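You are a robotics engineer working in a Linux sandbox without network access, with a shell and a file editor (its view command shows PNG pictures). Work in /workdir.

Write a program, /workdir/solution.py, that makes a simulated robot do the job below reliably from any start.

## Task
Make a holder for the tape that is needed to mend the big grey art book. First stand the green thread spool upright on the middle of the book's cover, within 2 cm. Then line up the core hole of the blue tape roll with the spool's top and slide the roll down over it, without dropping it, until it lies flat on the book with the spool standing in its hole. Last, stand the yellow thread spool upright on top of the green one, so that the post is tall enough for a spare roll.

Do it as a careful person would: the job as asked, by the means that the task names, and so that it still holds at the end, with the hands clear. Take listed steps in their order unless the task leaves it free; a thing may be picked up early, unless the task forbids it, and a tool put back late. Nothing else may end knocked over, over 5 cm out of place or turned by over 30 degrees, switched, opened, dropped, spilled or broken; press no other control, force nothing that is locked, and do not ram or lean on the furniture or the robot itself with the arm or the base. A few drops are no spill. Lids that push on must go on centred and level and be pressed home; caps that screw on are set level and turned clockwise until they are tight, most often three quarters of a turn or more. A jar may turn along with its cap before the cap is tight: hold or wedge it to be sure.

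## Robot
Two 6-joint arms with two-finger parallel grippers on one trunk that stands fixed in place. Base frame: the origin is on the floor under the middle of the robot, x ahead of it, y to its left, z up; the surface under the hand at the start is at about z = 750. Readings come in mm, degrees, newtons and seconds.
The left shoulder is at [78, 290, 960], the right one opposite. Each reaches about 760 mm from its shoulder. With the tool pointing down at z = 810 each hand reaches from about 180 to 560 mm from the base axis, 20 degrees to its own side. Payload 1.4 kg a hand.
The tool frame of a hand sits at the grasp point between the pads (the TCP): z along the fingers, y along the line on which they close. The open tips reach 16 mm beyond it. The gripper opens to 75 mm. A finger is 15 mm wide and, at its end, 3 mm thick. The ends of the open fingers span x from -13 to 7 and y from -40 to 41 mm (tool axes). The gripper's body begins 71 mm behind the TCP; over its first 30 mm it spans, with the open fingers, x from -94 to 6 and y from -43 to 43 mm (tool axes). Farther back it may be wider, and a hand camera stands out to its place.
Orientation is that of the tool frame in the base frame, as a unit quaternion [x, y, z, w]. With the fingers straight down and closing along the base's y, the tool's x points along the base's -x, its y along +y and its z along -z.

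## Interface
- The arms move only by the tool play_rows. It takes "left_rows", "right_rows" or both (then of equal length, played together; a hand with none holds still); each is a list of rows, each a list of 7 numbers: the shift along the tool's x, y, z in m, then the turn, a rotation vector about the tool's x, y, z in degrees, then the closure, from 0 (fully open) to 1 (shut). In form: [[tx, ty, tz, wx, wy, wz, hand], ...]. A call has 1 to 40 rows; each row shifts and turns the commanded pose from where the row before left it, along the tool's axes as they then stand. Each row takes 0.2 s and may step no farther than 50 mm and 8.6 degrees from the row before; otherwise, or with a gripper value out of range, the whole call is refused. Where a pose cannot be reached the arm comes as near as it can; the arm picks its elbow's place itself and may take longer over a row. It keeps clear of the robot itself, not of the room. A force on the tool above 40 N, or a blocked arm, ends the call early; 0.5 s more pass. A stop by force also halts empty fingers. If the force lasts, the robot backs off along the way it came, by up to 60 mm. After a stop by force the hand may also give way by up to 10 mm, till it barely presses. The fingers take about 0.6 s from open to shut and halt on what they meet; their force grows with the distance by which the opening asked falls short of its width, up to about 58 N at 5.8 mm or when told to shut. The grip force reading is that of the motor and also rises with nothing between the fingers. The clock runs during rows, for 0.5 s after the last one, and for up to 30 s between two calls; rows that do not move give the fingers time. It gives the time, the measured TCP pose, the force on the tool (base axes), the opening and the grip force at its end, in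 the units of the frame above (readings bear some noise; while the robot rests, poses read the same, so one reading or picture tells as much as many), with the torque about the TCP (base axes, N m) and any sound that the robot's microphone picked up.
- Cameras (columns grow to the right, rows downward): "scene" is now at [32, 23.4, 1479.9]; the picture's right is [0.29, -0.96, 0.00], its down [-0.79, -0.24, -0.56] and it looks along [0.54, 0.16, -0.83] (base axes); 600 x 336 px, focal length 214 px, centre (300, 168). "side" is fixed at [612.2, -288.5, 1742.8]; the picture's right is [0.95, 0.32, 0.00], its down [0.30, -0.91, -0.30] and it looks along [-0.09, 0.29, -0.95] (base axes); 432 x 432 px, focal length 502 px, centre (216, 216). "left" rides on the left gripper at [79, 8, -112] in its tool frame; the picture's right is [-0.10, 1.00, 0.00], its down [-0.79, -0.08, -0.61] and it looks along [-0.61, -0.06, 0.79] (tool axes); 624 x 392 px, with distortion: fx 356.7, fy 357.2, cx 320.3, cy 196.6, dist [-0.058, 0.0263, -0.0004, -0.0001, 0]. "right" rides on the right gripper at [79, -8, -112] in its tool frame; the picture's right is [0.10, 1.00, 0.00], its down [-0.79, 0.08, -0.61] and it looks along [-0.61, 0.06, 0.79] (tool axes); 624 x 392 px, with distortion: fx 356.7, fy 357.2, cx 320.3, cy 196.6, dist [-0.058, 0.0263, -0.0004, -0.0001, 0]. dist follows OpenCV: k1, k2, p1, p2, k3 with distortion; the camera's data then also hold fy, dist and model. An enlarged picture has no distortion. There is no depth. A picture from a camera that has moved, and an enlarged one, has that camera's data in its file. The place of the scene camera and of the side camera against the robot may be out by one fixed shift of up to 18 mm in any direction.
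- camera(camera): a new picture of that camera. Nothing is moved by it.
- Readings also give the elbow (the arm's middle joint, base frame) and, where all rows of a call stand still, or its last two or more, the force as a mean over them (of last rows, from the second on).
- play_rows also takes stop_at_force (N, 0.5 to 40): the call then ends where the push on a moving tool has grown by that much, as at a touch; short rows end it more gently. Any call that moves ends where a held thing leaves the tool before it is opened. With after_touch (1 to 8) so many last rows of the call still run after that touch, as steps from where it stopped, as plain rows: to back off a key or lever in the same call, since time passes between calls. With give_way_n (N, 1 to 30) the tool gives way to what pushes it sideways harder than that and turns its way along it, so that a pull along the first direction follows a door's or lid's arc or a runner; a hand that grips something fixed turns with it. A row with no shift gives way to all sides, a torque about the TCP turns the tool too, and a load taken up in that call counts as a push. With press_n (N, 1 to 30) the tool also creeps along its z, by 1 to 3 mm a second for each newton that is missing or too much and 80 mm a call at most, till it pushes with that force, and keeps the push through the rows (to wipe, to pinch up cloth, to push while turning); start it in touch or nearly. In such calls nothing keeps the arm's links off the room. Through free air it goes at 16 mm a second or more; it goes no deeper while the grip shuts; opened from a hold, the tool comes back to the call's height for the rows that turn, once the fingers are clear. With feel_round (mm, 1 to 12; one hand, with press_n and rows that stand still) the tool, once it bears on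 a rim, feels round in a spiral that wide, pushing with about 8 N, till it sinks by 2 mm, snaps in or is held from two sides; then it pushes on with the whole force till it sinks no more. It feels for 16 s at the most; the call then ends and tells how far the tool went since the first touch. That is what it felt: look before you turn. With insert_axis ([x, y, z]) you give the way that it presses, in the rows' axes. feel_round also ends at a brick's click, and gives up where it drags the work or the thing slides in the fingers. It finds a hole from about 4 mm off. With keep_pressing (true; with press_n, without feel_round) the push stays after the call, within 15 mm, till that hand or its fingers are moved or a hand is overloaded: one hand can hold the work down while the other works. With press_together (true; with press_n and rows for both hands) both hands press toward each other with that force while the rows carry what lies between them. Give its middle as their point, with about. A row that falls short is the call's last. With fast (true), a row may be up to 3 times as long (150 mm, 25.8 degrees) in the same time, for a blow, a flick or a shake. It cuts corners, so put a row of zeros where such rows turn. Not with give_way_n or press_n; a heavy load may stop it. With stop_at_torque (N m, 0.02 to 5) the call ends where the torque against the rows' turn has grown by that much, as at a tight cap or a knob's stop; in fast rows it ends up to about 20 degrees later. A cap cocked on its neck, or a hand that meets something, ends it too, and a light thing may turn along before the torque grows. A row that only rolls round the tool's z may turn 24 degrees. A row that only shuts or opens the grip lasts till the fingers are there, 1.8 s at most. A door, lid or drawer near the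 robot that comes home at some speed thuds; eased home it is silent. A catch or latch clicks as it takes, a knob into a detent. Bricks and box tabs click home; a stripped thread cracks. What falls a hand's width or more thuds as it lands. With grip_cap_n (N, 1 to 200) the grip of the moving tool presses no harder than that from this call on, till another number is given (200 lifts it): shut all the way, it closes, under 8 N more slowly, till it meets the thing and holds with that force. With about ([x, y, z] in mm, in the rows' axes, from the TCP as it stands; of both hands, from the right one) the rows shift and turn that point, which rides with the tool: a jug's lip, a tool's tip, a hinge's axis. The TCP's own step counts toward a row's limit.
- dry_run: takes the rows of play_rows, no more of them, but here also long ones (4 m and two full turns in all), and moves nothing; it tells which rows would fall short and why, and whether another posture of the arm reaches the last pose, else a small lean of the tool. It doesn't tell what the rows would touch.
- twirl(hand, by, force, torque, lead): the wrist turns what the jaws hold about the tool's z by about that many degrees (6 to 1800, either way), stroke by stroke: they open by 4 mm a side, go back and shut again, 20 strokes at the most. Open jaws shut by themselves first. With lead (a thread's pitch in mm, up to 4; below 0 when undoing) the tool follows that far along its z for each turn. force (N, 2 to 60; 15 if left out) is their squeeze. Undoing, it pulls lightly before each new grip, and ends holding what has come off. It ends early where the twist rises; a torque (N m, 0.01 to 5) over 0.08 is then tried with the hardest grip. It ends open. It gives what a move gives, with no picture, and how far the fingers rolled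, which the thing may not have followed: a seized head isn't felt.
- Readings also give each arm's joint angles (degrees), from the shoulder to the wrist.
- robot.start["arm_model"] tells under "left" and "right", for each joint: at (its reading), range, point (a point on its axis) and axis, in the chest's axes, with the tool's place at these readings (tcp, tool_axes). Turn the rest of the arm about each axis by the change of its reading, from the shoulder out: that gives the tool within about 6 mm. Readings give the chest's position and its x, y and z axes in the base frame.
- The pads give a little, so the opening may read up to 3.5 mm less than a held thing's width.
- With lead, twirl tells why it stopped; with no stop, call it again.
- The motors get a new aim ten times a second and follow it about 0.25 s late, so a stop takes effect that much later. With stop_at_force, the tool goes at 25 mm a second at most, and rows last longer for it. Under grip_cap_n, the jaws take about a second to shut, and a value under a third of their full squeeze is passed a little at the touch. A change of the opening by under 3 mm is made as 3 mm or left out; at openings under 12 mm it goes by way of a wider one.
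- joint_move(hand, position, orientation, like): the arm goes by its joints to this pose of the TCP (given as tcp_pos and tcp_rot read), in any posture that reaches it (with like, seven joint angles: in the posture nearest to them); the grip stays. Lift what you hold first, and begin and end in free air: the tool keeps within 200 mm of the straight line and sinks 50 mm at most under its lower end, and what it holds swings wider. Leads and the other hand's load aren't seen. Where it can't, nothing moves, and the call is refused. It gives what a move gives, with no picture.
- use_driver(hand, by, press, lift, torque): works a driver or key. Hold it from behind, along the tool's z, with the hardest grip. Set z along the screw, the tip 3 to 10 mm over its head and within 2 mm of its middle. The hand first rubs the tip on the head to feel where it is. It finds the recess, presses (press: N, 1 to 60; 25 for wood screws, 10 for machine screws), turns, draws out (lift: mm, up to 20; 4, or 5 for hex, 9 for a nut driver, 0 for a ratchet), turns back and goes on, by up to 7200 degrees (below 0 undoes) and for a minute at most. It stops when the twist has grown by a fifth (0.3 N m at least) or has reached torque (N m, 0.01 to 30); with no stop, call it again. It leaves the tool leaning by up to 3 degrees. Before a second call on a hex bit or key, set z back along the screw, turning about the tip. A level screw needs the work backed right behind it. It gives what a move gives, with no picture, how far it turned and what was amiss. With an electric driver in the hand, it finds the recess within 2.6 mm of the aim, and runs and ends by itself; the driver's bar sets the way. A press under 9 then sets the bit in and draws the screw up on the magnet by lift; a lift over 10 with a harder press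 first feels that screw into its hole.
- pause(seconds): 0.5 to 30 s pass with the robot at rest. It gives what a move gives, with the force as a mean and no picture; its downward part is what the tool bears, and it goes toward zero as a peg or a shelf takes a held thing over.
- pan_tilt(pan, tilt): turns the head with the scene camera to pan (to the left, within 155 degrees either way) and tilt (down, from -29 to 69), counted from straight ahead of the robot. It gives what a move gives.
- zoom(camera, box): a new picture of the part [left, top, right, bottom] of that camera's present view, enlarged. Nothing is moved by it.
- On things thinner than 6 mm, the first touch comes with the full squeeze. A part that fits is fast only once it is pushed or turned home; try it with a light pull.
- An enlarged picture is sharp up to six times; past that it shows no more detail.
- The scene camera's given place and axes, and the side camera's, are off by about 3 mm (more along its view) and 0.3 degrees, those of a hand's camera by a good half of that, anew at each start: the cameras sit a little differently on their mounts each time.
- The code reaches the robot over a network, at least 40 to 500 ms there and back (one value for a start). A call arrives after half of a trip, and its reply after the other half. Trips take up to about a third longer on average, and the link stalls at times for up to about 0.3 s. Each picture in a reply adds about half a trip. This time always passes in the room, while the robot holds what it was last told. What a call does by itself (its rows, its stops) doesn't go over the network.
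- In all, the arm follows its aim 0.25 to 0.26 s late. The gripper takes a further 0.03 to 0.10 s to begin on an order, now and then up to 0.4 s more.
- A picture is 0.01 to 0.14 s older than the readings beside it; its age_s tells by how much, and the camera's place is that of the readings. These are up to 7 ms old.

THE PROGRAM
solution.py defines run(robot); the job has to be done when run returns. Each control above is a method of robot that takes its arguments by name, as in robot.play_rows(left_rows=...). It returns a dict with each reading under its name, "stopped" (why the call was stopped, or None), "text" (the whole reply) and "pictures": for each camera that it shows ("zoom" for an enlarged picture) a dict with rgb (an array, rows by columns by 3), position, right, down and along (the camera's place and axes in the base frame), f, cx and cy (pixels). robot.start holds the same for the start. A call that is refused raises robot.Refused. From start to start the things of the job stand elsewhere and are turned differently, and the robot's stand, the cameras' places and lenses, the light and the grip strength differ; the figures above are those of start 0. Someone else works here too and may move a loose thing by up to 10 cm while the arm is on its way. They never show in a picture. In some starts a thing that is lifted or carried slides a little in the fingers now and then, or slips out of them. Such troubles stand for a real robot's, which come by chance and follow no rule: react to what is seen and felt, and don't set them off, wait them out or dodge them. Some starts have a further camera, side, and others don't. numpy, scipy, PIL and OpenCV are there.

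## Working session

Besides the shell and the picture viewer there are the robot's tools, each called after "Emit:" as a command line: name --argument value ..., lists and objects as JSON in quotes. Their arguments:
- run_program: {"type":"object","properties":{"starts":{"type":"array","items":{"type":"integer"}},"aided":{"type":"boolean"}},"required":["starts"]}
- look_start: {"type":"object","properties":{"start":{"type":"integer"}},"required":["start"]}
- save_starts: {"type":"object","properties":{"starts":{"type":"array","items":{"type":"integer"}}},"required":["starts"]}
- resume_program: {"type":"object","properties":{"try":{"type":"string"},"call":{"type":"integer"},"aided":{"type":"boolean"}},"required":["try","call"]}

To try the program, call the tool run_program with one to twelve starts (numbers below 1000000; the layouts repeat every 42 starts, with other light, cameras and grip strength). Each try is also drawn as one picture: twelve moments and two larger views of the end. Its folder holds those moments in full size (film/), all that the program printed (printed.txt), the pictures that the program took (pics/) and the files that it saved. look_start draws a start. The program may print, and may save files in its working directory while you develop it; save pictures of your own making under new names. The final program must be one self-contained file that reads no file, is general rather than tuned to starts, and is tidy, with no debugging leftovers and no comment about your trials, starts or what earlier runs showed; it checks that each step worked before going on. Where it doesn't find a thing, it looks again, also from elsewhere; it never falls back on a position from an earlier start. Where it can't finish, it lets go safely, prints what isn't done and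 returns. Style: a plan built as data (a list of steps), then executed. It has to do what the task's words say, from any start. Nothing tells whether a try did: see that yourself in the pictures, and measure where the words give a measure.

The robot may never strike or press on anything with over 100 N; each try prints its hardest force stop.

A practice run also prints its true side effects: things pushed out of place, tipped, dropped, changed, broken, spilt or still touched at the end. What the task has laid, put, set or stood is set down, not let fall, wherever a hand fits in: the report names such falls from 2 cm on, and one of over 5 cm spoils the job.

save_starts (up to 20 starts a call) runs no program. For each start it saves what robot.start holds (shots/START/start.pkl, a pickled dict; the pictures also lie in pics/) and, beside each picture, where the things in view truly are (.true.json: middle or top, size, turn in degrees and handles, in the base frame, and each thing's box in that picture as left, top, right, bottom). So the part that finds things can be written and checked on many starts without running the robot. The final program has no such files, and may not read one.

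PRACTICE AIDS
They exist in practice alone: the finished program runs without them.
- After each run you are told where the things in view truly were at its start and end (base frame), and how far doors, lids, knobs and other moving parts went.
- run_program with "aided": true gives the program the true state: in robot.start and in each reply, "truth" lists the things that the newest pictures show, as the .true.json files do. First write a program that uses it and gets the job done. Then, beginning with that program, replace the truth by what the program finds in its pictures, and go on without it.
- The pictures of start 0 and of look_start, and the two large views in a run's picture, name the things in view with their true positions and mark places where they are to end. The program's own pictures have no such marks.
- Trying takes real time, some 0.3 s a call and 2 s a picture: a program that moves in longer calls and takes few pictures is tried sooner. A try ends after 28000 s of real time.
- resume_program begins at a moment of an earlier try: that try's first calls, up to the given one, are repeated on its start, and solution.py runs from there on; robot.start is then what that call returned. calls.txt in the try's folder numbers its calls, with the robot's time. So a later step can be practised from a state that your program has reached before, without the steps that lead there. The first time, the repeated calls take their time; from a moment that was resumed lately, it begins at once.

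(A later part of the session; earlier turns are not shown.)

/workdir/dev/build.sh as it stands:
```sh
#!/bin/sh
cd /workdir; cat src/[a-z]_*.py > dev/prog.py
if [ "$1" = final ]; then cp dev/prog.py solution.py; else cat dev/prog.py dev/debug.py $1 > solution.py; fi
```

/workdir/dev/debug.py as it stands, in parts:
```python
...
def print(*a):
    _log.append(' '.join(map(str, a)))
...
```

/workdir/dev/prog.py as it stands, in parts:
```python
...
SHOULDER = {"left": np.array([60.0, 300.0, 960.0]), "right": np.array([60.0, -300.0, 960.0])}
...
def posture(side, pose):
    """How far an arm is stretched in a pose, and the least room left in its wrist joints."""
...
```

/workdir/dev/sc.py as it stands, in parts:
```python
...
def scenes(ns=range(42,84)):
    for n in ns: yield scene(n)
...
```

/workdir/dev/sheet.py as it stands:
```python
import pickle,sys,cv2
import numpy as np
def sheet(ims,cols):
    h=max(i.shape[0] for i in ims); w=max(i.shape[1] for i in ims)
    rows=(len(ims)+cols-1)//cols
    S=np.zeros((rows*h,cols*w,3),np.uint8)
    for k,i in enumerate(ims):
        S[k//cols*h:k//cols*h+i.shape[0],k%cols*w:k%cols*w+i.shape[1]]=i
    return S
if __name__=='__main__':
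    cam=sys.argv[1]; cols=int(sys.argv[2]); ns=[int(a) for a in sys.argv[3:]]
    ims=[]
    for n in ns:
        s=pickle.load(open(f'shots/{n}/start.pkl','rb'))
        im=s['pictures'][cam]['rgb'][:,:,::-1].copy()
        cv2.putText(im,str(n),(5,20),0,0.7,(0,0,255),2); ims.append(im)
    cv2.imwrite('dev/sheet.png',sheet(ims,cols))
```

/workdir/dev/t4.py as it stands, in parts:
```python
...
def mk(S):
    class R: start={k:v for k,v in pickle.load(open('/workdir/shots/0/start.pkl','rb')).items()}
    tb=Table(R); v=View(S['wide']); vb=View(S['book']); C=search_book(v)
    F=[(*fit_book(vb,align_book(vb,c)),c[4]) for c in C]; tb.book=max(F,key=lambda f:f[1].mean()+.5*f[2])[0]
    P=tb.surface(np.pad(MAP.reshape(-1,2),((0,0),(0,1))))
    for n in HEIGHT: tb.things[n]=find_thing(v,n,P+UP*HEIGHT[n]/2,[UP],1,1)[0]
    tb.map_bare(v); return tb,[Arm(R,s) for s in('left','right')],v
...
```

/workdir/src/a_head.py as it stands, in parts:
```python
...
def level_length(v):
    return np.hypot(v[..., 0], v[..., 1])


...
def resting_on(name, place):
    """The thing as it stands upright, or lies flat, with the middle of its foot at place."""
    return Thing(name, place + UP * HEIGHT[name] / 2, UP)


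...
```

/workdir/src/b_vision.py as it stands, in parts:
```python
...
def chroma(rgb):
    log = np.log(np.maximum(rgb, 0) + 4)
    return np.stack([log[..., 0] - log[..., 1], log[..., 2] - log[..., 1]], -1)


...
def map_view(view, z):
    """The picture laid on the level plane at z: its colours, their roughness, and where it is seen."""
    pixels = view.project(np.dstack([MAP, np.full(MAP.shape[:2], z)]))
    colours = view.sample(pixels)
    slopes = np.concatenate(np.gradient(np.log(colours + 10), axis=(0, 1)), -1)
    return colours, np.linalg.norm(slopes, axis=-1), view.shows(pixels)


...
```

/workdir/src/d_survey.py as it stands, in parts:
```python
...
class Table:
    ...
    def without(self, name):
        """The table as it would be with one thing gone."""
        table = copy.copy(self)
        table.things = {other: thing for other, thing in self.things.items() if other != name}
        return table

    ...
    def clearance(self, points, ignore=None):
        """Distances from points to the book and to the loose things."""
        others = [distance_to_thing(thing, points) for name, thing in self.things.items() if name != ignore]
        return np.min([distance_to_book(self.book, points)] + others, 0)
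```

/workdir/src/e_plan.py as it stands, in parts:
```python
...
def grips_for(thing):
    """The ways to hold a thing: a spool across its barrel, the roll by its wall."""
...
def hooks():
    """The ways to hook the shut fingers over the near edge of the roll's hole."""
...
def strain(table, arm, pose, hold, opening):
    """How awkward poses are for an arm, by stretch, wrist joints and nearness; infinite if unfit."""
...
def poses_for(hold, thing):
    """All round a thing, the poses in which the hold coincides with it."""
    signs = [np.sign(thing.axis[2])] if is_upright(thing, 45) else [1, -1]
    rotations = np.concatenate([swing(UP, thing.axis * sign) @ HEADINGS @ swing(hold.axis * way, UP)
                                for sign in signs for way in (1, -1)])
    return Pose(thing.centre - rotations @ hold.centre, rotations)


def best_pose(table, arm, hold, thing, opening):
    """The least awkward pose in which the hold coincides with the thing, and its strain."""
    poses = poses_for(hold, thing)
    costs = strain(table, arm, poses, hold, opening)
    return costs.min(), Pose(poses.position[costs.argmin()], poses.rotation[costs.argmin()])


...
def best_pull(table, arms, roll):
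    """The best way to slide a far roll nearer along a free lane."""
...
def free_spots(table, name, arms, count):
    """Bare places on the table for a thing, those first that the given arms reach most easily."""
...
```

```bash
cd /workdir; cat src/e_plan.py src/f_skills.py src/g_job.py
```

```text
# ---------------------------------------------------------------- choosing grips, poses and spots

Grip = namedtuple("Grip", "hold opening cost")
Move = namedtuple("Move", "cost arm grip pose target")
NO_MOVE = Move(np.inf, None, None, None, None)
HEADINGS = turn("z", np.arange(0, 360, 10))
EXTRA_MOVE = 4.0


def hand_points(opening):
    """Points on the fingers, and on the gripper's body and camera, in tool axes."""
    edge = [(7, 16), (7, 0), (7, -20), (7, -40), (7, -60), (-3, 16), (-16, -2), (-30, -20), (-55, -45), (-85, -55)]
    thickness = lambda z: np.interp(z, (-60, -20, 0, 16), (23, 11, 6, 3))
    fingers = [(x, side * (opening / 2 + back * thickness(z)), z) for x, z in edge for side in (-1, 1) for back in (0, 1)]
    body = [(x, y, z) for x in (6, -44, -94) for y in (-43, -15, 15, 43) for z in (-71, -101)]
    camera = [(x, y, z) for x, z in ((101, -123), (84, -136), (88, -105), (70, -119), (40, -115)) for y in (-19, 0, 19)]
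    return np.array(fingers, float), np.array(body + camera, float)


def rim_points(hold):
    """Points round both ends of a held thing, in tool axes."""
    rim = RADIUS[hold.name] * turn("z", np.arange(0, 360, 30))[..., 0]
    ends = np.vstack([rim + UP * HEIGHT[hold.name] / 2, rim - UP * HEIGHT[hold.name] / 2])
    return hold.centre + ends @ swing(UP, hold.axis).T


def placed(pose, points):
    return pose.position[..., None, :] + points @ pose.rotation.swapaxes(-1, -2)


def grip_at(name, pitch, offset, opening, cost, roll=0.0):
    """A grip on an upright thing whose middle is at offset from the TCP, the fingers leaning along x."""
    rotation = turn("y", -pitch) @ FINGERS_DOWN @ turn("z", roll)
    return Grip(Thing(name, np.array(offset, float) @ rotation, UP @ rotation), opening, cost)


def grips_for(thing):
    """The ways to hold a thing: a spool across its barrel, the roll by its wall."""
    if thing.name == "tape":
        wall = (ROLL_R + HOLE_R) / 2 + 1
        return [grip_at("tape", pitch, (-4, side * wall, -5), 54.0, ((pitch - 43) / 10) ** 2)
                for pitch in (25, 35, 41, 45, 48, 51) for side in (-1, 1)]
    if is_upright(thing, 30):
        ways = [(pitch, (-4, 0, -2), ((pitch - 40) / 14) ** 2) for pitch in (0, 10, 20, 30, 36, 41, 45, 49, 53, 56)]
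    else:
        ways = [(pitch, (np.sign(pitch) * 3, 0, 0), 0.0) for pitch in (-90, -65, -42, -38, 50, 54, 70, 90)]
    return [grip_at(thing.name, pitch, offset, opening, cost + (FULL_OPENING - opening) / 15)
            for pitch, offset, cost in ways for opening in (FULL_OPENING, 56.0)]


def hooks():
    """The ways to hook the shut fingers over the near edge of the roll's hole."""
    for pitch in (45, 50, 54, 58, 62, 66):
        for roll in (0, -30, 30, -50, 50):
            for depth in (13, 7):
                tip = turn("y", -pitch) @ FINGERS_DOWN @ turn("z", roll) @ [7, 0, 16]
                offset = tip + [HOLE_R - depth * np.tan(np.radians(pitch)) - 2, 0, depth - ROLL_H / 2]
                yield grip_at("tape", pitch, offset, 0.0, (pitch - 45) / 10 + abs(roll) / 30 + (13 - depth) / 2, roll)


def strain(table, arm, pose, hold, opening):
    """How awkward poses are for an arm, by stretch, wrist joints and nearness; infinite if unfit."""
    stretch, room = posture(arm.side, arm.as_read(Pose(pose.position + arm.bias, pose.rotation)))
    fit = (stretch < FULL_STRETCH) & (room > 2)
    cost = np.where(fit, (np.maximum(stretch - 440, 0) / 30) ** 2 + (np.maximum(25 - room, 0) / 12) ** 2, np.inf)
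    pose = Pose(pose.position[fit], pose.rotation[fit])
    fingers, body = (placed(pose, points) for points in hand_points(opening))
    body_gap = np.minimum(table.clearance(body, hold.name), body[..., 2] - table.floor).min(-1)
    finger_gap = (distance_to_book(table.book, fingers) + 14 * (table.surface(fingers)[..., 2] > table.floor + 1)).min(-1)
    finger_gap = np.minimum(finger_gap, fingers[..., 2].min(-1) - table.floor + 30)
    for thing in table.things.values():
        if thing.name != hold.name:
            finger_gap = np.minimum(finger_gap, distance_to_thing(thing, fingers).min(-1) + 8)
    gap = np.minimum(body_gap, finger_gap)
    over_clutter = (fingers[..., 2] < table.floor + 35) & (table.room_at(fingers) == 0)
    askew = 1 - np.abs(np.sum(pose.rotation[..., 1] * arm.heading(pose.position)[..., 1], -1))
    cost[fit] += np.where(gap > 6, (np.maximum(25 - gap, 0) / 9) ** 2, np.inf) + 10 * over_clutter.mean(-1) + 2 * askew
    return cost


def poses_for(hold, thing):
    """All round a thing, the poses in which the hold coincides with it."""
    signs = [np.sign(thing.axis[2])] if is_upright(thing, 45) else [1, -1]
    rotations = np.concatenate([swing(UP, thing.axis * sign) @ HEADINGS @ swing(hold.axis * way, UP)
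                                for sign in signs for way in (1, -1)])
    return Pose(thing.centre - rotations @ hold.centre, rotations)


def best_pose(table, arm, hold, thing, opening):
    """The least awkward pose in which the hold coincides with the thing, and its strain."""
    poses = poses_for(hold, thing)
    costs = strain(table, arm, poses, hold, opening)
    return costs.min(), Pose(poses.position[costs.argmin()], poses.rotation[costs.argmin()])


def best_carry(table, arms, thing, target):
    """The arm, grip and taking pose with which a thing is best brought to a target in one go."""
    best = NO_MOVE
    for grip in sorted(grips_for(thing), key=lambda grip: grip.cost):
        for arm in arms:
            if grip.cost < best.cost:
                cost, pose = best_pose(table, arm, grip.hold, thing, grip.opening)
                if grip.cost + cost < best.cost:
                    cost += grip.cost + 1.5 * best_pose(table, arm, grip.hold, target, release_opening(grip.hold))[0]
                    best = Move(cost, arm, grip, pose, target) if cost < best.cost else best
    return best


def best_pull(table, arms, roll):
    """The best way to slide a far roll nearer along a free lane."""
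    best = NO_MOVE
    for arm in arms:
        length = np.clip(level_length(roll.centre - SHOULDER[arm.side]) - 610, 60, 160)
        for grip in hooks():
            poses = poses_for(grip.hold, roll)
            lanes = -length * unit(poses.rotation[..., 2] * LEVEL)
            costs = grip.cost + strain(table, arm, poses, grip.hold, 0.0)
            for k in np.flatnonzero(costs < best.cost):
                along = np.linspace(0.2, 1, 5)[:, None] * lanes[k]
                hand = Pose(poses.position[k] + along, np.tile(poses.rotation[k], (5, 1, 1)))
                cost = costs[k] + strain(table, arm, hand, grip.hold, 0.0).mean() / 2
                room = min(table.clearance(roll.centre + along, "tape").min(), table.room_at(roll.centre + lanes[k]) + 10)
                if cost < best.cost and room > ROLL_R + 8:
                    target = roll._replace(centre=roll.centre + lanes[k])
                    best = Move(cost, arm, grip, Pose(poses.position[k], poses.rotation[k]), target)
    return best


def release_opening(hold):
    return ROLL_R - HOLE_R + 12 if hold.name == "tape" else 60.0


def free_spots(table, name, arms, count):
    """Bare places on the table for a thing, those first that the given arms reach most easily."""
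    places = np.pad(MAP[::3, ::3].reshape(-1, 2), ((0, 0), (0, 1)), constant_values=table.floor)
    room = np.minimum(table.room_at(places), table.clearance(places + 10 * UP, name)) - RADIUS[name]
    cost = np.where(room > 15, (np.maximum(60 - room, 0) / 20) ** 2, np.inf)
    for arm in arms:
        cost += ((level_length(places - SHOULDER[arm.side]) - 450) / 90) ** 2
    spots = []
    while len(spots) < count and np.isfinite(cost.min()):
        spots.append((cost.min(), resting_on(name, places[cost.argmin()])))
        cost[level_length(places - places[cost.argmin()]) < 45] = np.inf
    return spots


def best_route(table, arms, thing, goal):
    """The first move of the best way to the goal, with the cost of the whole way.

    The way may lead over a free spot, where the other hand takes over, and may begin with a pull.
    """
    best = best_carry(table, arms, thing, goal)
    for spot_cost, spot in free_spots(table, thing.name, arms, 8):
        if EXTRA_MOVE + 0.2 * spot_cost < best.cost:
            first = best_carry(table, arms, thing, spot)
            cost = EXTRA_MOVE + 0.2 * spot_cost + first.cost
            if cost < best.cost:
                cost += best_carry(table, arms, spot, goal).cost
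                best = first._replace(cost=cost) if cost < best.cost else best
    far = min(level_length(thing.centre - shoulder) for shoulder in SHOULDER.values()) > 660
    if thing.name == "tape" and far and is_upright(thing):
        pull = best_pull(table, arms, thing)
        if pull.cost + EXTRA_MOVE < best.cost:
            cost = pull.cost + EXTRA_MOVE + best_route(table, arms, pull.target, goal).cost
            best = pull._replace(cost=min(cost, 60.0)) if cost <= best.cost else best
    return best


def move_aside(table, arms, name, keep_clear):
    """The best move that puts a thing on a free spot, away from some places."""
    best = NO_MOVE
    for spot_cost, spot in free_spots(table, name, arms, 16):
        nearness = max(130 - level_length(keep_clear - spot.centre).min(), 0) / 15
        if 0.3 * spot_cost + nearness ** 2 < best.cost:
            move = best_carry(table, arms, table.things[name], spot)
            cost = move.cost + 0.3 * spot_cost + nearness ** 2
            best = move._replace(cost=cost) if cost < best.cost else best
    return best


def next_move(table, arms, name, goal, movable):
    """The next move toward a thing's goal; first, if need be, one that clears a movable thing out of the way."""
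    thing = table.things[name]
    best = best_route(table, arms, thing, goal)
    for other in movable:
        if best.cost > 2 * EXTRA_MOVE and level_length(table.things[other].centre - thing.centre) < 330:
            free = best_route(table.without(other), arms, thing, goal)
            if free.cost + EXTRA_MOVE < best.cost:
                behind = free.pose.position - 150 * unit(free.pose.rotation[:, 2] * LEVEL)
                lane = np.linspace(thing.centre, free.target.centre, 5)
                aside = move_aside(table, arms, other, np.vstack([lane, lane + behind - thing.centre]))
                if free.cost + EXTRA_MOVE + 0.3 * aside.cost < best.cost:
                    return aside
    return best


# ---------------------------------------------------------------- taking and setting down

def travel(table, arm, pose):
    """Goes to a pose, no higher than it takes to pass well over everything on the way."""
    start = arm.as_true(arm.aim)
    points = np.vstack([*hand_points(arm.width), *([rim_points(arm.hold)] if arm.hold else [])])
    carried = arm.hold.name if arm.hold else None
    lowest = 930 if arm.is_resting() else min(start.position[2], pose.position[2])
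    for height in np.arange(lowest, lowest + 160, 10):
        first, last = (shifted(end, up=max(height - end.position[2], 0)) for end in (start, pose))
        swept = placed(arm.line(first, last, 15), points) - arm.bias
        if min(table.clearance(swept, carried).min(), swept[..., 2].min() - table.floor) > 26:
            break
    arm.move(first, last, step=30 if arm.hold else 45)
    if last.position[2] > pose.position[2]:
        arm.move(pose, step=20)


def see_standing(arm, view, guess, across, least_share):
    """Finds a thing that rests on something in a hand picture, or gives None."""
    upright = is_upright(guess)
    thing, share = find_thing(view, guess.name, grid(guess.centre, across, min(across, 20), 4 if across > 20 else 3),
                              [guess.axis], 5 if upright else 12)
    if share < least_share:
        return None
    if upright and share > 0.7 and is_upright(thing, 10):
        return arm.learn_lean(view, thing)
    return thing._replace(axis=UP) if upright else thing


def see_held(arm, view):
    """Measures how the thing sits in the fingers now."""
    guess = in_room(arm.pose, arm.hold)
    axes = [Rotation.from_rotvec(arm.pose.rotation[:, 1] * a, degrees=True).apply(guess.axis) for a in (0, -15, 15, -30, 30)]
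    thing, share = fit_thing(view, guess, 10)
    if share < 0.75:
        thing, share = max((thing, share), find_thing(view, guess.name, grid(guess.centre, 21, 21, 3), axes, 12),
                           key=lambda fit: fit[1])
    if share < 0.4 or arm.width < 8:
        raise Setback(f"the {guess.name} is no longer in the fingers")
    arm.hold = in_tool(arm.pose, thing)


def take(table, choice):
    """Looks at the thing from ever nearer, closes the fingers on it and lifts it."""
    arm, grip = choice.arm, choice.grip
    known = table.things[grip.hold.name]
    thing, pose = known._replace(centre=known.centre + arm.bias), Pose(choice.pose.position + arm.bias, choice.pose.rotation)
    arm.grip(grip.opening)
    travel(table, arm, shifted(pose, back=100, up=15))
    for across, least_share, (back, up) in ((40, 0.6, (35, 25)), (18, 0.5, (0, 0))):
        thing = see_standing(arm, arm.view(), thing, across, least_share)
        if thing is None:
            raise Setback(f"the {known.name} is not where it was")
        pose = aligned(pose, grip.hold, thing)
        arm.approach(shifted(pose, back, up))
    for _ in range(3):
        thing = see_standing(arm, arm.view(), thing, 12, 0.4)
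        if thing is None:
            raise Setback(f"the {known.name} is not between the fingers")
        pose = aligned(pose, grip.hold, thing)
        miss = arm.pose.position - pose.position
        if level_length(miss) < 5 and -9 < miss[2] < 6:
            break
        arm.approach(pose)
    arm.bias = thing.centre - known.centre
    arm.hold = in_tool(arm.pose, thing)
    arm.grip(0)
    arm.move(shifted(arm.as_true(arm.aim), up=45), step=12)
    see_held(arm, arm.view())


def touch_down(arm, pose):
    """Lowers what is held until it bears on what is under it."""
    arm.approach(shifted(pose, up=4), step=6)
    stalls = 0
    for _ in range(10):
        before = arm.reading.position[2]
        arm.move(shifted(arm.as_true(arm.aim), up=-3))
        stalls = stalls + 1 if before - arm.reading.position[2] < 1 else 0
        if stalls >= 2 and before < pose.position[2] + 10:
            break


def set_down(table, arm, goal, base):
    """Brings the held thing to its goal and lets go. With a base, the goal is lined up on that spool."""
    name = arm.hold.name
    cost, pose = best_pose(table, arm, arm.hold, goal, release_opening(arm.hold))
    if not np.isfinite(cost):
        raise Setback(f"the {name} can't be set down as it is held")
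    goal = goal._replace(centre=goal.centre + arm.bias)
    pose = aligned(pose, arm.hold, goal)
    over = SPOOL_H if name == "tape" and base else 0
    if base:
        base = base._replace(centre=base.centre + arm.bias)
        offset = goal.centre - base.centre
        if name == "tape":
            offset += 6 * unit((pose.position - goal.centre) * LEVEL)
        away = unit(pose.rotation[:, 2] * LEVEL)
        travel(table, arm, Pose(pose.position - 90 * away + (over + 25) * UP, pose.rotation))
        gaps = (over + 28, over + 12) if name == "tape" else (28, 12, 10)
        for across, gap in zip((32, 12, 12), gaps):
            view = arm.view()
            base = see_standing(arm, view, base, across, 0.35)
            if base is None:
                raise Setback("the green spool is not where it was")
            see_held(arm, view)
            goal = goal._replace(centre=base.centre + offset)
            pose = aligned(pose, arm.hold, goal)
            arm.approach(shifted(pose, up=gap))
    else:
        travel(table, arm, shifted(pose, up=30))
        see_held(arm, arm.view())
        pose = aligned(pose, arm.hold, goal)
        arm.approach(shifted(pose, up=14))
    touch_down(arm, pose)
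    if base:
        view = arm.view()
        see_standing(arm, view, base, 12, 0.35)
        see_held(arm, view)
    let_go(arm, name == "tape" and base)


def let_go(arm, narrow):
    opening = release_opening(arm.hold) if narrow or arm.hold.name != "tape" else 44
    arm.hold = None
    arm.grip(opening)
    arm.move(shifted(arm.as_true(arm.aim), up=80), step=15)


# ---------------------------------------------------------------- the job

Step = namedtuple("Step", "text name base level_slack")
STEPS = [
    Step("stand the green spool on the middle of the book", "green", None, 12.0),
    Step("slide the tape roll down over the green spool", "tape", "green", 20.0),
    Step("stand the yellow spool on top of the green one", "yellow", "green", 8.0),
]


def goal_of(table, step):
    foot = table.things[step.base].centre * LEVEL + table.book[2] * UP if step.base else table.book[:3]
    return resting_on(step.name, foot + UP * SPOOL_H * (step.name == "yellow"))


def is_done(table, step):
    thing = table.things.get(step.name)
    if thing is None or not is_upright(thing):
        return False
    miss = thing.centre - goal_of(table, step).centre
    return level_length(miss) < step.level_slack and abs(miss[2]) < 10


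def run(robot):
    table, arms = Table(robot), [Arm(robot, side) for side in SHOULDER]
    for _ in range(8):
        for arm in arms:
            arm.rest()
        table.survey()
        step = next((step for step in STEPS if not is_done(table, step)), None)
        if step is None:
            print("done")
            return
        goal = goal_of(table, step)
        choice, where = next_transfer(table, arms, table.things[step.name], goal)
        if not np.isfinite(choice.cost):
            print("no way", step.text)
            return
        try:
            take(table, choice)
            set_down(table, choice.arm, where, table.things[step.base] if step.base and where is goal else None)
        except Setback as setback:
            print(setback)
            if choice.arm.hold:
                return
```

```bash
cd /workdir; cat dev/debug.py; cat dev/t4.py; cat dev/sc.py; ls runs | tail -20
```

```text
# ======== development logging (not part of the final program)
import pickle, time, traceback
np.set_printoptions(precision=1, suppress=True, linewidth=200)
DBG = dict(n=0, pics=[], truth=None, calls=0)
_log = []
_print = print
def print(*a):
    _log.append(' '.join(map(str, a)))
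def _v(x): return '(' + ' '.join('%.1f' % k for k in x) + ')'
def _wrap(owner, name, before=None, after=None):
    g = globals(); f = g[name] if owner is None else getattr(owner, name)
    def w(*a, **k):
        if before: before(*a, **k)
        r = f(*a, **k)
        if after: after(r, *a, **k)
        return r
    if owner is None: g[name] = w
    else: setattr(owner, name, w)
class Spy:
    def __init__(s, r): s._r = r; s.start = r.start
    def __getattr__(s, k):
        f = getattr(s._r, k)
        def w(**kw):
            DBG['calls'] += 1
            r = f(**kw)
            if 'left_tcp_pos' in r: DBG['last'] = r
            if r.get('truth'): DBG['truth'] = r['truth']
            extra = [(key, r[key]) for key in r if not key.startswith(('left_', 'right_', 'chest', 'head')) and key not in ('text', 'pictures', 'truth', 'clock', 'stopped', 'taken', 'stops so far') and 'joints allow' not in key and 'times; it has' not in key]
            if extra or r.get('stopped'): print('  !!', DBG['calls'], k, r.get('stopped'), extra)
            return r
        return w
def _played(r, arm, aims, **k):
    L = arm.heading(arm.reading.position); l = DBG['last']
    print('   #%d %s n%d at' % (DBG['calls'], arm.side[0], len(aims)), _v(arm.reading.position), 'lag', _v((arm.reading.position - arm.aim.position) @ L),
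          'd%.0f' % posture(arm.side, arm.aim)[0], 'F', _v(np.array(l[arm.side + '_force']) @ L), 'w%.1f/%.0f' % (arm.width, l[arm.side + '_finger_force']), k or '')
_wrap(Arm, 'play', after=_played)
def _draw(view, things, text):
    im = np.ascontiguousarray(view.rgb[..., ::-1].clip(0, 255).astype(np.uint8))
    for t in things:
        if t is None: continue
        l, _, b, col = outline(t.name, t.centre, t.axis, view.origin)
        for x, y in view.project(t.centre + l @ own_axes(t.centre, t.axis, view.origin)):
            if abs(x) < 2000 and abs(y) < 2000: cv2.circle(im, (int(x * 4), int(y * 4)), 5, (0, 0, 255), -1, shift=2)
    im = np.ascontiguousarray(im[::-1, ::-1]); cv2.putText(im, text, (5, 20), 0, .7, (0, 255, 255), 2)
    cv2.imwrite('d%03d_%s.jpg' % (DBG['calls'], text.split()[0]), im)
def _fitted(r, view, guess, *a, **k): DBG['share'] = max(DBG.get('share', 0), r[1])
_wrap(None, 'fit_thing', after=_fitted)
def _reset(*a, **k): DBG['share'] = 0
def _seen(r, arm, view, guess, *a, **k):
    L = arm.heading(arm.reading.position)
    print('  #%d see' % DBG['calls'], guess.name, 's%.2f' % DBG['share'], None if r is None else 'moved %s rel %s lean %s' % (_v((r.centre - guess.centre) @ L), _v((r.centre - arm.reading.position) @ L), _v(Rotation.from_matrix(arm.lean).as_rotvec(degrees=True)[:2])))
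    _draw(view, [r], 'see %d %.2f' % (DBG['calls'], DBG['share'])); DBG['seen'] = (view, r)
_wrap(None, 'see_standing', _reset, _seen)
def _held(r, arm, view):
    L = arm.heading(arm.reading.position); t = in_room(arm.pose, arm.hold); s = DBG.get('seen', (0, 0))
    print('  #%d held' % DBG['calls'], t.name, 's%.2f' % DBG['share'], 'rel', _v((t.centre - arm.reading.position) @ L), 'tilt', _v(np.degrees(t.axis @ L)[:2]),
          'OVER ' + _v((t.centre - s[1].centre) @ L) if s[0] is view and s[1] else '')
    _draw(view, [t], 'held %d %.2f' % (DBG['calls'], DBG['share']))
_wrap(None, 'see_held', _reset, _held)
def _surveyed(r, table):
    b = table.book
    print('#%d SURVEY book' % DBG['calls'], None if b is None else _v(b), *['%s %s%s' % (n, _v(t.centre - (0 if b is None else b[:3])), '' if is_upright(t, 3) else ' axis' + _v(t.axis)) for n, t in table.things.items()])
_wrap(Table, 'survey', after=_surveyed)
def _take(table, ch):
    print('#%d TAKE' % DBG['calls'], ch.grip.hold.name, ch.arm.side, 'cost %.1f pitch %.0f yaw %.0f d%.0f' % (ch.cost, np.degrees(np.arccos(-ch.pose.rotation[2, 2])), bearing((ch.arm.heading(ch.pose.position).T @ ch.pose.rotation)[:, 1]) - 90, posture(ch.arm.side, ch.pose)[0]))
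_wrap(None, 'take', _take)
_wrap(None, 'set_down', lambda table, arm, goal, base: print('#%d PUT' % DBG['calls'], goal.name, _v(goal.centre), 'bias', _v(arm.bias)))
_wrap(None, 'touch_down', lambda arm, pose, *a: print('  touch, expected at', _v(pose.position)))
_run = run
def run(robot):
    try:
        _run(Spy(robot))
    except Exception:
        print(traceback.format_exc()); _print('CRASH', traceback.format_exc()[-300:])
    finally:
        open('dbg.txt', 'w').write('\n'.join(_log) + '\n'); _print(_log[-1][:150])
from sc import *
from prog import *
import time
HEIGHT_ORDER=['green','tape','yellow']
def mk(S):
    class R: start={k:v for k,v in pickle.load(open('/workdir/shots/0/start.pkl','rb')).items()}
    tb=Table(R); v=View(S['wide']); vb=View(S['book']); C=search_book(v)
    F=[(*fit_book(vb,align_book(vb,c)),c[4]) for c in C]; tb.book=max(F,key=lambda f:f[1].mean()+.5*f[2])[0]
    P=tb.surface(np.pad(MAP.reshape(-1,2),((0,0),(0,1))))
    for n in HEIGHT: tb.things[n]=find_thing(v,n,P+UP*HEIGHT[n]/2,[UP],1,1)[0]
    tb.map_bare(v); return tb,[Arm(R,s) for s in('left','right')],v
def desc(ch,goal):
    where=ch.target
    if not np.isfinite(ch.cost): return 'NONE'
    R=ch.pose.rotation; a=ch.arm; L=a.heading(ch.pose.position).T@R
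    return '%s%s%s c%.0f p%.0f d%.0f%s'%(where.name[0],'H' if ch.grip.opening==0 else '',a.side[0].upper(),ch.cost,np.degrees(np.arccos(-R[2,2])),posture(a.side,ch.pose)[0],'' if where is goal else '>')
if __name__=='__main__':
  ims=[]
  for S in scenes(map(int,sys.argv[1:]) if sys.argv[1:] else range(42,84)):
    tb,arms,v=mk(S); line='%d'%(S['n']-42); t0=time.time()
    col,_,_=map_view(v,tb.floor); im=col[...,::-1].astype(np.uint8).copy(); im[tb.bare>0,1]//=2
    for n in('green','tape','yellow'):
        goal=resting_on(n,tb.book[:3]+UP*54*(n=='yellow'))
        for k in range(5):
            ch=next_move(tb,arms,n,goal,list(HEIGHT_ORDER[HEIGHT_ORDER.index(n)+1:])); where=ch.target; line+=(' | ' if k==0 else ' ')+desc(ch,goal)
            if where is None: break
            tb.things[where.name]=where
            if where is goal: break
            u=(where.centre[:2]-MAP[0,0])/4; cv2.circle(im,(int(u[1]),int(u[0])),int(RADIUS[where.name]/4),(255,255,255),1)
    print(line,'%.0fs'%(time.time()-t0)); ims.append(np.ascontiguousarray(im[::-1,::-1][:-20,45:-45]))
  cv2.imwrite('sheet.png',sheet(ims,6))
import sys; sys.path.insert(0,'/workdir/dev')
import glob,pickle,numpy as np,cv2
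from sheet import sheet
np.set_printoptions(precision=1,suppress=True,linewidth=200)
def scene(n):
    f=[g for g in glob.glob('/workdir/runs/*_start%d/log.pkl'%n) if 9<=int(g.split('/')[-2][:3])<=12][0]
    S={'n':n,'spools':[]}
    for tag,cmd,r in pickle.load(open(f,'rb')):
        if tag=='scene':
            S['scene']=r['pictures']['scene']; S['truth']=r['truth']
        elif tag in('wide','book','masking tape'): S[tag]=r['pictures']['zoom']
        elif tag=='thread spool': S['spools'].append(r['pictures']['zoom'])
    S['T']=lambda name:[t for t in S['truth'] if t['name']==name]
    return S
def scenes(ns=range(42,84)):
    for n in ns: yield scene(n)
def bgr(p): return np.ascontiguousarray(p['rgb'][:,:,::-1])
011_start66
011_start67
011_start68
011_start69
011_start70
011_start71
011_start72
011_start73
011_start74
011_start75
011_start76
011_start77
012_start78
012_start79
012_start80
012_start81
012_start82
012_start83
013_start10
014_start30
```

```bash
cd /workdir/dev; nproc; free -g | head -2; ./build.sh; cat > t5.py <<'E'
from t4 import *
for S in scenes(map(int,sys.argv[1:])):
    tb,arms,v=mk(S); print('L',S['n']-42,'book',tb.book,{n:t.centre for n,t in tb.things.items()})
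    tb.things['green']=resting_on('green',tb.book[:3]); roll=tb.things['tape']; goal=resting_on('tape',tb.book[:3])
    print(' r',[round(level_length(roll.centre-s)) for s in SHOULDER.values()],' book r',[round(level_length(goal.centre-s)) for s in SHOULDER.values()], 'clear',tb.clearance(roll.centre,'tape')-56)
    for a in arms:
        for nm,t,T in(('take',roll,tb),('take-noY',roll,tb.without('yellow')),('put',goal,tb)):
            print('  ',a.side,nm,[round(float(best_pose(T,a,g.hold,t,g.opening)[0]),1) for g in grips_for(roll)])
    print('  spots',[(round(c,1),s.centre[:2].round()) for c,s in free_spots(tb,'tape',arms,8)])
    p=best_pull(tb,arms,roll); print('  pull',p.cost)
E
python3 t5.py 43 45 49 51 55
```

```text
2
               total        used        free      shared  buff/cache   available
Mem:               3           0           3           0           0           3
L 1 book [642.1 119.8 789.3  11. ] {'green': array([ 536.3, -134. ,  780.3]), 'yellow': array([ 503.4, -245.2,  780.3]), 'tape': array([ 739.6, -170.2,  765.7])}
 r [826, 692]  book r [609, 718] clear 97.29712920340035
   left take [inf, inf, inf, inf, inf, inf, inf, inf, inf, inf, inf, inf]
   left take-noY [inf, inf, inf, inf, inf, inf, inf, inf, inf, inf, inf, inf]
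   left put [inf, inf, 6.6, 6.6, 5.0, 5.0, 4.5, 4.5, 4.4, 4.4, 4.4, 4.4]
   right take [inf, inf, inf, inf, inf, inf, inf, inf, inf, inf, 7.4, 6.6]
   right take-noY [inf, inf, inf, inf, inf, inf, inf, inf, inf, inf, 7.4, 6.6]
   right put [inf, inf, inf, inf, inf, inf, inf, inf, inf, inf, inf, inf]
  spots [(np.float64(16.7), array([460., 344.])), (np.float64(18.3), array([ 520., -340.])), (np.float64(58.0), array([ 904., -172.])), (np.float64(59.4), array([ 904., -220.]))]
  pull inf
L 3 book [670.3 191.2 787.   91.9] {'green': array([506.9,  13.3, 777.9]), 'yellow': array([517.3, -92.9, 778. ]), 'tape': array([ 736.7, -122.9,  763.4])}
 r [798, 699]  book r [620, 783] clear 130.1147242670241
   left take [inf, inf, inf, inf, inf, inf, inf, inf, inf, inf, inf, inf]
   left take-noY [inf, inf, inf, inf, inf, inf, inf, inf, inf, inf, inf, inf]
   left put [inf, inf, 7.8, 7.8, 5.6, 5.6, 4.8, 4.8, 4.5, 4.5, 4.4, 4.4]
   right take [inf, inf, inf, inf, inf, inf, inf, inf, inf, inf, inf, inf]
   right take-noY [inf, inf, inf, inf, inf, inf, inf, inf, inf, inf, inf, inf]
   right put [inf, inf, inf, inf, inf, inf, inf, inf, inf, inf, inf, inf]
  spots [(np.float64(10.0), array([ 532., -232.])), (np.float64(11.8), array([ 544., -280.])), (np.float64(14.8), array([ 544., -328.])), (np.float64(16.7), array([ 592., -292.])), (np.float64(16.8), array([ 580., -244.])), (np.float64(18.3), array([ 544., -376.])), (np.float64(24.4), array([ 544., -424.])), (np.float64(29.0), array([ 748., -124.]))]
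  pull inf
L 7 book [613.7 134.4 780.8   3.9] {'green': array([ 529.8, -171.7,  771.8]), 'yellow': array([ 599.6, -249.8,  771.7]), 'tape': array([ 737.6, -244.1,  757.2])}
 r [869, 680]  book r [578, 704] clear 65.24818686873313
   left take [inf, inf, inf, inf, inf, inf, inf, inf, inf, inf, inf, inf]
   left take-noY [inf, inf, inf, inf, inf, inf, inf, inf, inf, inf, inf, inf]
   left put [inf, inf, 4.6, 4.6, 4.3, 4.3, 4.4, 4.4, 4.4, 4.4, 4.4, 4.4]
   right take [inf, inf, inf, inf, inf, inf, inf, inf, 9.9, inf, 9.7, 8.3]
   right take-noY [inf, inf, inf, inf, inf, inf, inf, inf, 5.7, 5.4, 5.6, 5.3]
   right put [inf, inf, inf, inf, inf, inf, inf, inf, inf, inf, inf, inf]
  spots [(np.float64(12.7), array([ 472., -268.])), (np.float64(15.0), array([424., 368.])), (np.float64(17.6), array([472., 404.])), (np.float64(18.2), array([ 520., -328.])), (np.float64(20.4), array([520., 404.])), (np.float64(21.1), array([ 544., -376.])), (np.float64(29.3), array([544., 452.])), (np.float64(62.9), array([ 904., -256.]))]
  pull inf
L 9 book [660.  -32.2 786.    4.4] {'green': array([ 483.1, -150.5,  777. ]), 'yellow': array([ 457.5, -407.2,  777. ]), 'tape': array([ 792. , -317.8,  762.4])}
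 r [958, 732]  book r [686, 657] clear 88.7825678874691
   left take [inf, inf, inf, inf, inf, inf, inf, inf, inf, inf, inf, inf]
   left take-noY [inf, inf, inf, inf, inf, inf, inf, inf, inf, inf, inf, inf]
   left put [inf, inf, inf, inf, inf, inf, inf, inf, inf, inf, 8.8, 8.8]
   right take [inf, inf, inf, inf, inf, inf, inf, inf, inf, inf, inf, inf]
   right take-noY [inf, inf, inf, inf, inf, inf, inf, inf, inf, inf, inf, inf]
   right put [inf, inf, inf, inf, 9.7, 9.7, 7.8, 7.7, 6.6, 6.6, 5.7, 5.8]
  spots [(np.float64(7.9), array([472., 224.])), (np.float64(9.6), array([472., 272.])), (np.float64(11.6), array([484., 320.])), (np.float64(15.0), array([496., 368.])), (np.float64(15.9), array([ 532., -292.])), (np.float64(16.3), array([532., 332.])), (np.float64(17.7), array([ 580., -316.])), (np.float64(19.1), array([472., 416.]))]
  pull inf
L 13 book [693.4  54.5 780.9 173.8] {'green': array([ 498.9, -162.2,  771.9]), 'yellow': array([ 652.1, -262.3,  771.9]), 'tape': array([ 789.7, -267.5,  757.4])}
 r [924, 730]  book r [679, 726] clear 64.83349878827396
   left take [inf, inf, inf, inf, inf, inf, inf, inf, inf, inf, inf, inf]
   left take-noY [inf, inf, inf, inf, inf, inf, inf, inf, inf, inf, inf, inf]
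   left put [inf, inf, inf, inf, inf, inf, inf, inf, 9.2, 9.2, 7.9, 7.9]
   right take [inf, inf, inf, inf, inf, inf, inf, inf, inf, inf, inf, inf]
   right take-noY [inf, inf, inf, inf, inf, inf, inf, inf, inf, inf, inf, inf]
   right put [inf, inf, inf, inf, inf, inf, inf, inf, inf, inf, inf, inf]
  spots [(np.float64(7.1), array([460., 128.])), (np.float64(8.6), array([460., 176.])), (np.float64(9.6), array([472., 248.])), (np.float64(12.4), array([496., 296.])), (np.float64(15.9), array([544., 332.])), (np.float64(16.9), array([ 484., -388.])), (np.float64(18.9), array([ 532., -388.])), (np.float64(19.6), array([556., 380.]))]
  pull inf
```

```bash
cd /workdir/dev; time python3 t4.py 43 45 49 51 55 61 62 65 67 68 73 75; cat sheet.py
```

```text
1 | gL c2 p53 d462 | NONE | yR c5 p41 d309> yL c1 p49 d282 1s
3 | gL c3 p49 d451 | NONE | yL c1 p53 d422 1s
7 | gL c3 p53 d485 | NONE | yR c5 p41 d402> yL c0 p45 d248 1s
9 | gR c4 p53 d307 | NONE | yR c4 p53 d231 0s
13 | gL c8 p53 d462 | NONE | yR c12 p45 d439> yL c8 p56 d303 3s
19 | gR c8 p45 d457> gL c2 p53 d379 | NONE | yL c7 p53 d504 2s
20 | gL c2 p45 d425 | NONE | yL c1 p53 d453 1s
23 | gL c3 p53 d421 | NONE | yR c8 p36 d378> yL c3 p53 d281 1s
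25 | gR c9 p53 d492> gL c1 p49 d381 | NONE | yR c5 p41 d416> yL c1 p53 d368 2s
26 | gL c8 p53 d320 | NONE | yL c9 p56 d460 2s
31 | gL c0 p45 d452 | NONE | yR c5 p41 d447> yL c0 p41 d342 1s
33 | gL c0 p41 d384 | NONE | yL c2 p53 d458 1s
import pickle,sys,cv2
import numpy as np
def sheet(ims,cols):
    h=max(i.shape[0] for i in ims); w=max(i.shape[1] for i in ims)
    rows=(len(ims)+cols-1)//cols
    S=np.zeros((rows*h,cols*w,3),np.uint8)
    for k,i in enumerate(ims):
        S[k//cols*h:k//cols*h+i.shape[0],k%cols*w:k%cols*w+i.shape[1]]=i
    return S
if __name__=='__main__':
    cam=sys.argv[1]; cols=int(sys.argv[2]); ns=[int(a) for a in sys.argv[3:]]
    ims=[]
    for n in ns:
        s=pickle.load(open(f'shots/{n}/start.pkl','rb'))
        im=s['pictures'][cam]['rgb'][:,:,::-1].copy()
        cv2.putText(im,str(n),(5,20),0,0.7,(0,0,255),2); ims.append(im)
    cv2.imwrite('dev/sheet.png',sheet(ims,cols))
real	0m27.722s
user	0m27.533s
sys	0m0.376s
```

View /workdir/dev/sheet.png

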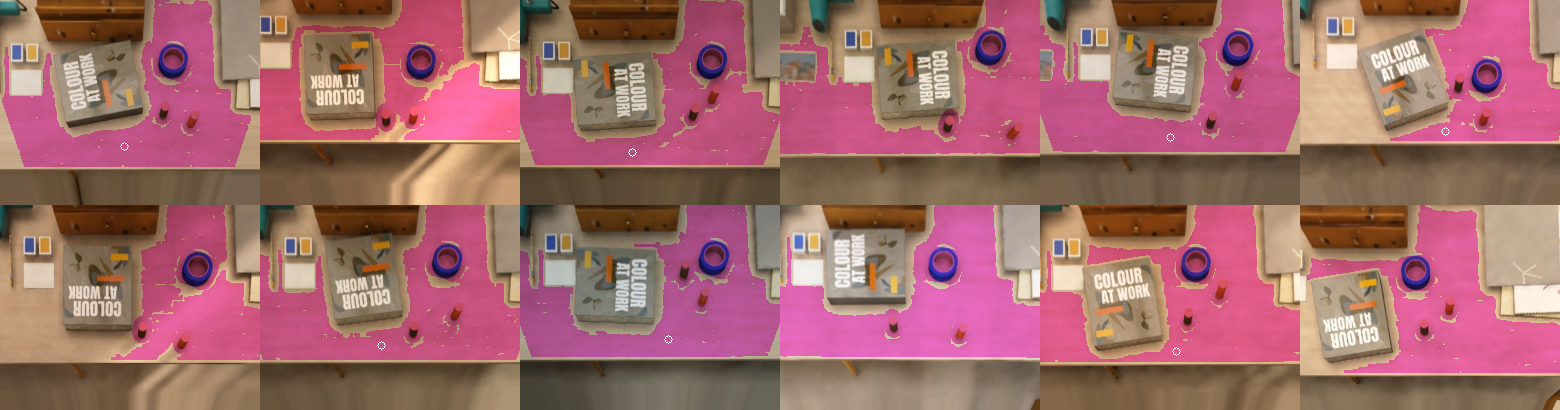

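```bash
cd /workdir/dev; cat > t6.py <<'E'
from t4 import *
for S in scenes(map(int,sys.argv[1:])):
    tb,arms,v=mk(S); roll=tb.things['tape']; arm=arms[1]
    print('L',S['n']-42, level_length(roll.centre-SHOULDER['right']))
    tb=tb.without('green').without('yellow')
    for g in hooks():
        poses=poses_for(g.hold,roll); c=strain(tb,arm,poses,g.hold,0.0); d,room=posture('right',poses); k=c.argmin()
        print('  %.1f'%g.cost,g.hold.centre,'cost %.1f'%c.min(),'d %.0f'%d[k],'dmin %.0f'%d.min(), poses.position[k])
E
python3 t6.py 51 | head -70
```

```text
L 9 732.2460805636256
  0.0 [-9.6  0.  31.9] cost inf d 544 dmin 544 [ 762.6 -317.8  778.1]
  3.0 [-9.6  0.  40.4] cost inf d 538 dmin 538 [ 756.6 -317.8  784.1]
  1.0 [-7.4 -8.3 31.9] cost inf d 550 dmin 537 [ 764.2 -329.8  777.5]
  4.0 [-7.4 -8.3 40.4] cost inf d 546 dmin 531 [ 759.  -332.8  783.5]
  1.0 [-7.4  8.3 31.9] cost inf d 547 dmin 537 [ 764.2 -305.8  777.5]
  4.0 [-7.4  8.3 40.4] cost inf d 542 dmin 531 [ 759.  -302.8  783.5]
  1.7 [ -3.7 -12.7  31.9] cost inf d 572 dmin 526 [ 767.9 -338.2  776.4]
  4.7 [ -3.7 -12.7  40.4] cost inf d 569 dmin 520 [ 764.  -342.8  782.4]
  1.7 [-3.7 12.7 31.9] cost inf d 565 dmin 527 [ 767.9 -297.4  776.4]
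  4.7 [-3.7 12.7 40.4] cost inf d 562 dmin 521 [ 764.  -292.8  782.4]
  0.5 [-6.6  0.  31.4] cost inf d 528 dmin 528 [ 763.7 -317.8  777.5]
  3.5 [-6.6  0.  40.7] cost inf d 521 dmin 521 [ 756.6 -317.8  783.5]
  1.5 [-4.7 -6.8 31.4] cost inf d 536 dmin 521 [ 765.3 -329.2  776.8]
  4.5 [-4.7 -6.8 40.7] cost inf d 531 dmin 514 [ 759.  -332.8  782.8]
  1.5 [-4.7  6.8 31.4] cost inf d 533 dmin 521 [ 765.3 -306.4  776.8]
  4.5 [-4.7  6.8 40.7] cost inf d 527 dmin 514 [ 759.  -302.8  782.8]
  2.2 [ -1.7 -10.4  31.4] cost 6.6 d 512 dmin 512 [ 761.7 -317.7  775.6]
  5.2 [ -1.7 -10.4  40.7] cost 5.6 d 505 dmin 505 [ 754.6 -318.9  781.6]
  2.2 [-1.7 10.4 31.4] cost inf d 555 dmin 512 [ 768.7 -298.3  775.6]
  5.2 [-1.7 10.4 40.7] cost 5.6 d 505 dmin 505 [ 754.6 -316.6  781.6]
  0.9 [-4.   0.  30.4] cost inf d 516 dmin 516 [ 765.1 -317.8  777. ]
  3.9 [-4.   0.  40.6] cost 5.2 d 508 dmin 508 [ 756.8 -317.8  782.9]
  1.9 [-2.6 -5.5 30.4] cost 6.5 d 511 dmin 511 [ 764.3 -319.1  776.2]
  4.9 [-2.6 -5.5 40.6] cost 4.8 d 502 dmin 502 [ 756.2 -320.5  782.2]
  1.9 [-2.6  5.5 30.4] cost 6.4 d 510 dmin 510 [ 764.3 -316.5  776.2]
  4.9 [-2.6  5.5 40.6] cost 4.7 d 502 dmin 502 [ 756.2 -315.   782.2]
  2.6 [-0.1 -8.5 30.4] cost 5.4 d 502 dmin 502 [ 763.1 -317.4  774.9]
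  5.6 [-0.1 -8.5 40.6] cost 4.1 d 493 dmin 493 [ 755.  -318.9  780.9]
  2.6 [-0.1  8.5 30.4] cost 5.4 d 502 dmin 502 [ 763.1 -318.1  774.9]
  5.6 [-0.1  8.5 40.6] cost 4.1 d 494 dmin 494 [ 755.  -316.7  780.9]
  1.3 [-1.5  0.  28.6] cost inf d 507 dmin 507 [ 766.9 -317.8  776.3]
  4.3 [-1.5  0.  39.9] cost 5.9 d 497 dmin 497 [ 757.3 -317.8  782.3]
  2.3 [-0.3 -4.2 28.6] cost 8.1 d 502 dmin 502 [ 766.2 -318.8  775.5]
  5.3 [-0.3 -4.2 39.9] cost 4.9 d 492 dmin 492 [ 756.8 -320.4  781.5]
  2.3 [-0.3  4.2 28.6] cost 8.0 d 501 dmin 501 [ 766.2 -316.8  775.5]
  5.3 [-0.3  4.2 39.9] cost 4.8 d 492 dmin 492 [ 756.8 -315.1  781.5]
  3.0 [ 1.6 -6.5 28.6] cost 4.7 d 494 dmin 494 [ 765.1 -317.1  774.2]
  6.0 [ 1.6 -6.5 39.9] cost 3.0 d 484 dmin 484 [ 755.6 -318.7  780.2]
  3.0 [ 1.6  6.5 28.6] cost 4.8 d 494 dmin 494 [ 765.1 -318.5  774.2]
  6.0 [ 1.6  6.5 39.9] cost 3.0 d 484 dmin 484 [ 755.6 -316.8  780.2]
  1.7 [ 1.1  0.  26. ] cost inf d 499 dmin 499 [ 769.6 -317.8  775.6]
  4.7 [ 1.1  0.  38.7] cost inf d 487 dmin 487 [ 758.3 -317.8  781.6]
  2.7 [ 1.9 -2.9 26. ] cost inf d 511 dmin 495 [ 770.5 -326.2  774.8]
  5.7 [ 1.9 -2.9 38.7] cost inf d 502 dmin 483 [ 760.7 -331.8  780.7]
  2.7 [ 1.9  2.9 26. ] cost inf d 507 dmin 494 [ 770.5 -309.4  774.8]
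  5.7 [ 1.9  2.9 38.7] cost inf d 498 dmin 483 [ 760.7 -303.8  780.7]
  3.4 [ 3.2 -4.5 26. ] cost 6.6 d 488 dmin 488 [ 767.9 -316.6  773.4]
  6.4 [ 3.2 -4.5 38.7] cost 3.7 d 476 dmin 476 [ 756.7 -318.5  779.4]
  3.4 [ 3.2  4.5 26. ] cost 6.6 d 488 dmin 488 [ 767.9 -319.   773.4]
  6.4 [ 3.2  4.5 38.7] cost 3.6 d 476 dmin 476 [ 756.7 -317.   779.4]
  2.1 [ 3.8  0.  22. ] cost inf d 494 dmin 494 [ 773.4 -317.8  774.8]
  5.1 [ 3.8  0.  36.8] cost inf d 480 dmin 480 [ 759.9 -317.8  780.8]
  3.1 [ 4.2 -1.6 22. ] cost inf d 507 dmin 490 [ 773.8 -324.2  774. ]
  6.1 [ 4.2 -1.6 36.8] cost inf d 496 dmin 476 [ 762.2 -331.   779.9]
  3.1 [ 4.2  1.6 22. ] cost inf d 503 dmin 490 [ 773.8 -311.3  774. ]
  6.1 [ 4.2  1.6 36.8] cost inf d 491 dmin 476 [ 762.2 -304.6  779.9]
  3.8 [ 4.9 -2.5 22. ] cost inf d 537 dmin 484 [ 775.3 -329.3  772.5]
  6.8 [ 4.9 -2.5 36.8] cost inf d 531 dmin 470 [ 766.6 -339.7  778.5]
  3.8 [ 4.9  2.5 22. ] cost inf d 529 dmin 485 [ 775.3 -306.2  772.5]
  6.8 [ 4.9  2.5 36.8] cost inf d 522 dmin 471 [ 766.6 -295.9  778.5]
```

```bash
cd /workdir/dev; cat > t7.py <<'E'
from t4 import *
ims=[]
for S in scenes(map(int,sys.argv[1:])):
    tb,arms,v=mk(S); col,rough,seen=map_view(v,tb.floor)
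    ch=chroma(col); sl=np.linalg.norm(np.concatenate(np.gradient(cv2.GaussianBlur(ch,(0,0),1),axis=(0,1)),-1),axis=-1)
    g=lambda a,s: cv2.cvtColor((a/s*255).clip(0,255).astype(np.uint8),cv2.COLOR_GRAY2BGR)
    med=np.median(ch[tb.bare>10],0); print(S['n'],med*100,np.percentile(rough[seen],25),np.percentile(sl[seen],25))
    d=np.linalg.norm(ch-med,axis=-1)
    for im in (col[...,::-1].astype(np.uint8),g(rough,.15),g(sl,.04),g(d,.3)): ims.append(np.ascontiguousarray(im[::-1,::-1][:-30,20:-20]))
cv2.imwrite('sheet.png',sheet(ims,4))
E
python3 t7.py 43 45 51 62 65 75
```

```text
43 [ 14.8 -21.4] 0.012541841 0.002771651
45 [ 26.4 -31.4] 0.013138567 0.0031415946
51 [ 17.  -25.9] 0.0122260675 0.0025107563
62 [ 19.7 -25.9] 0.014529437 0.0031427832
65 [ 18.2 -25.8] 0.013298502 0.002750081
75 [ 15.3 -23.2] 0.009612341 0.0024149884
```

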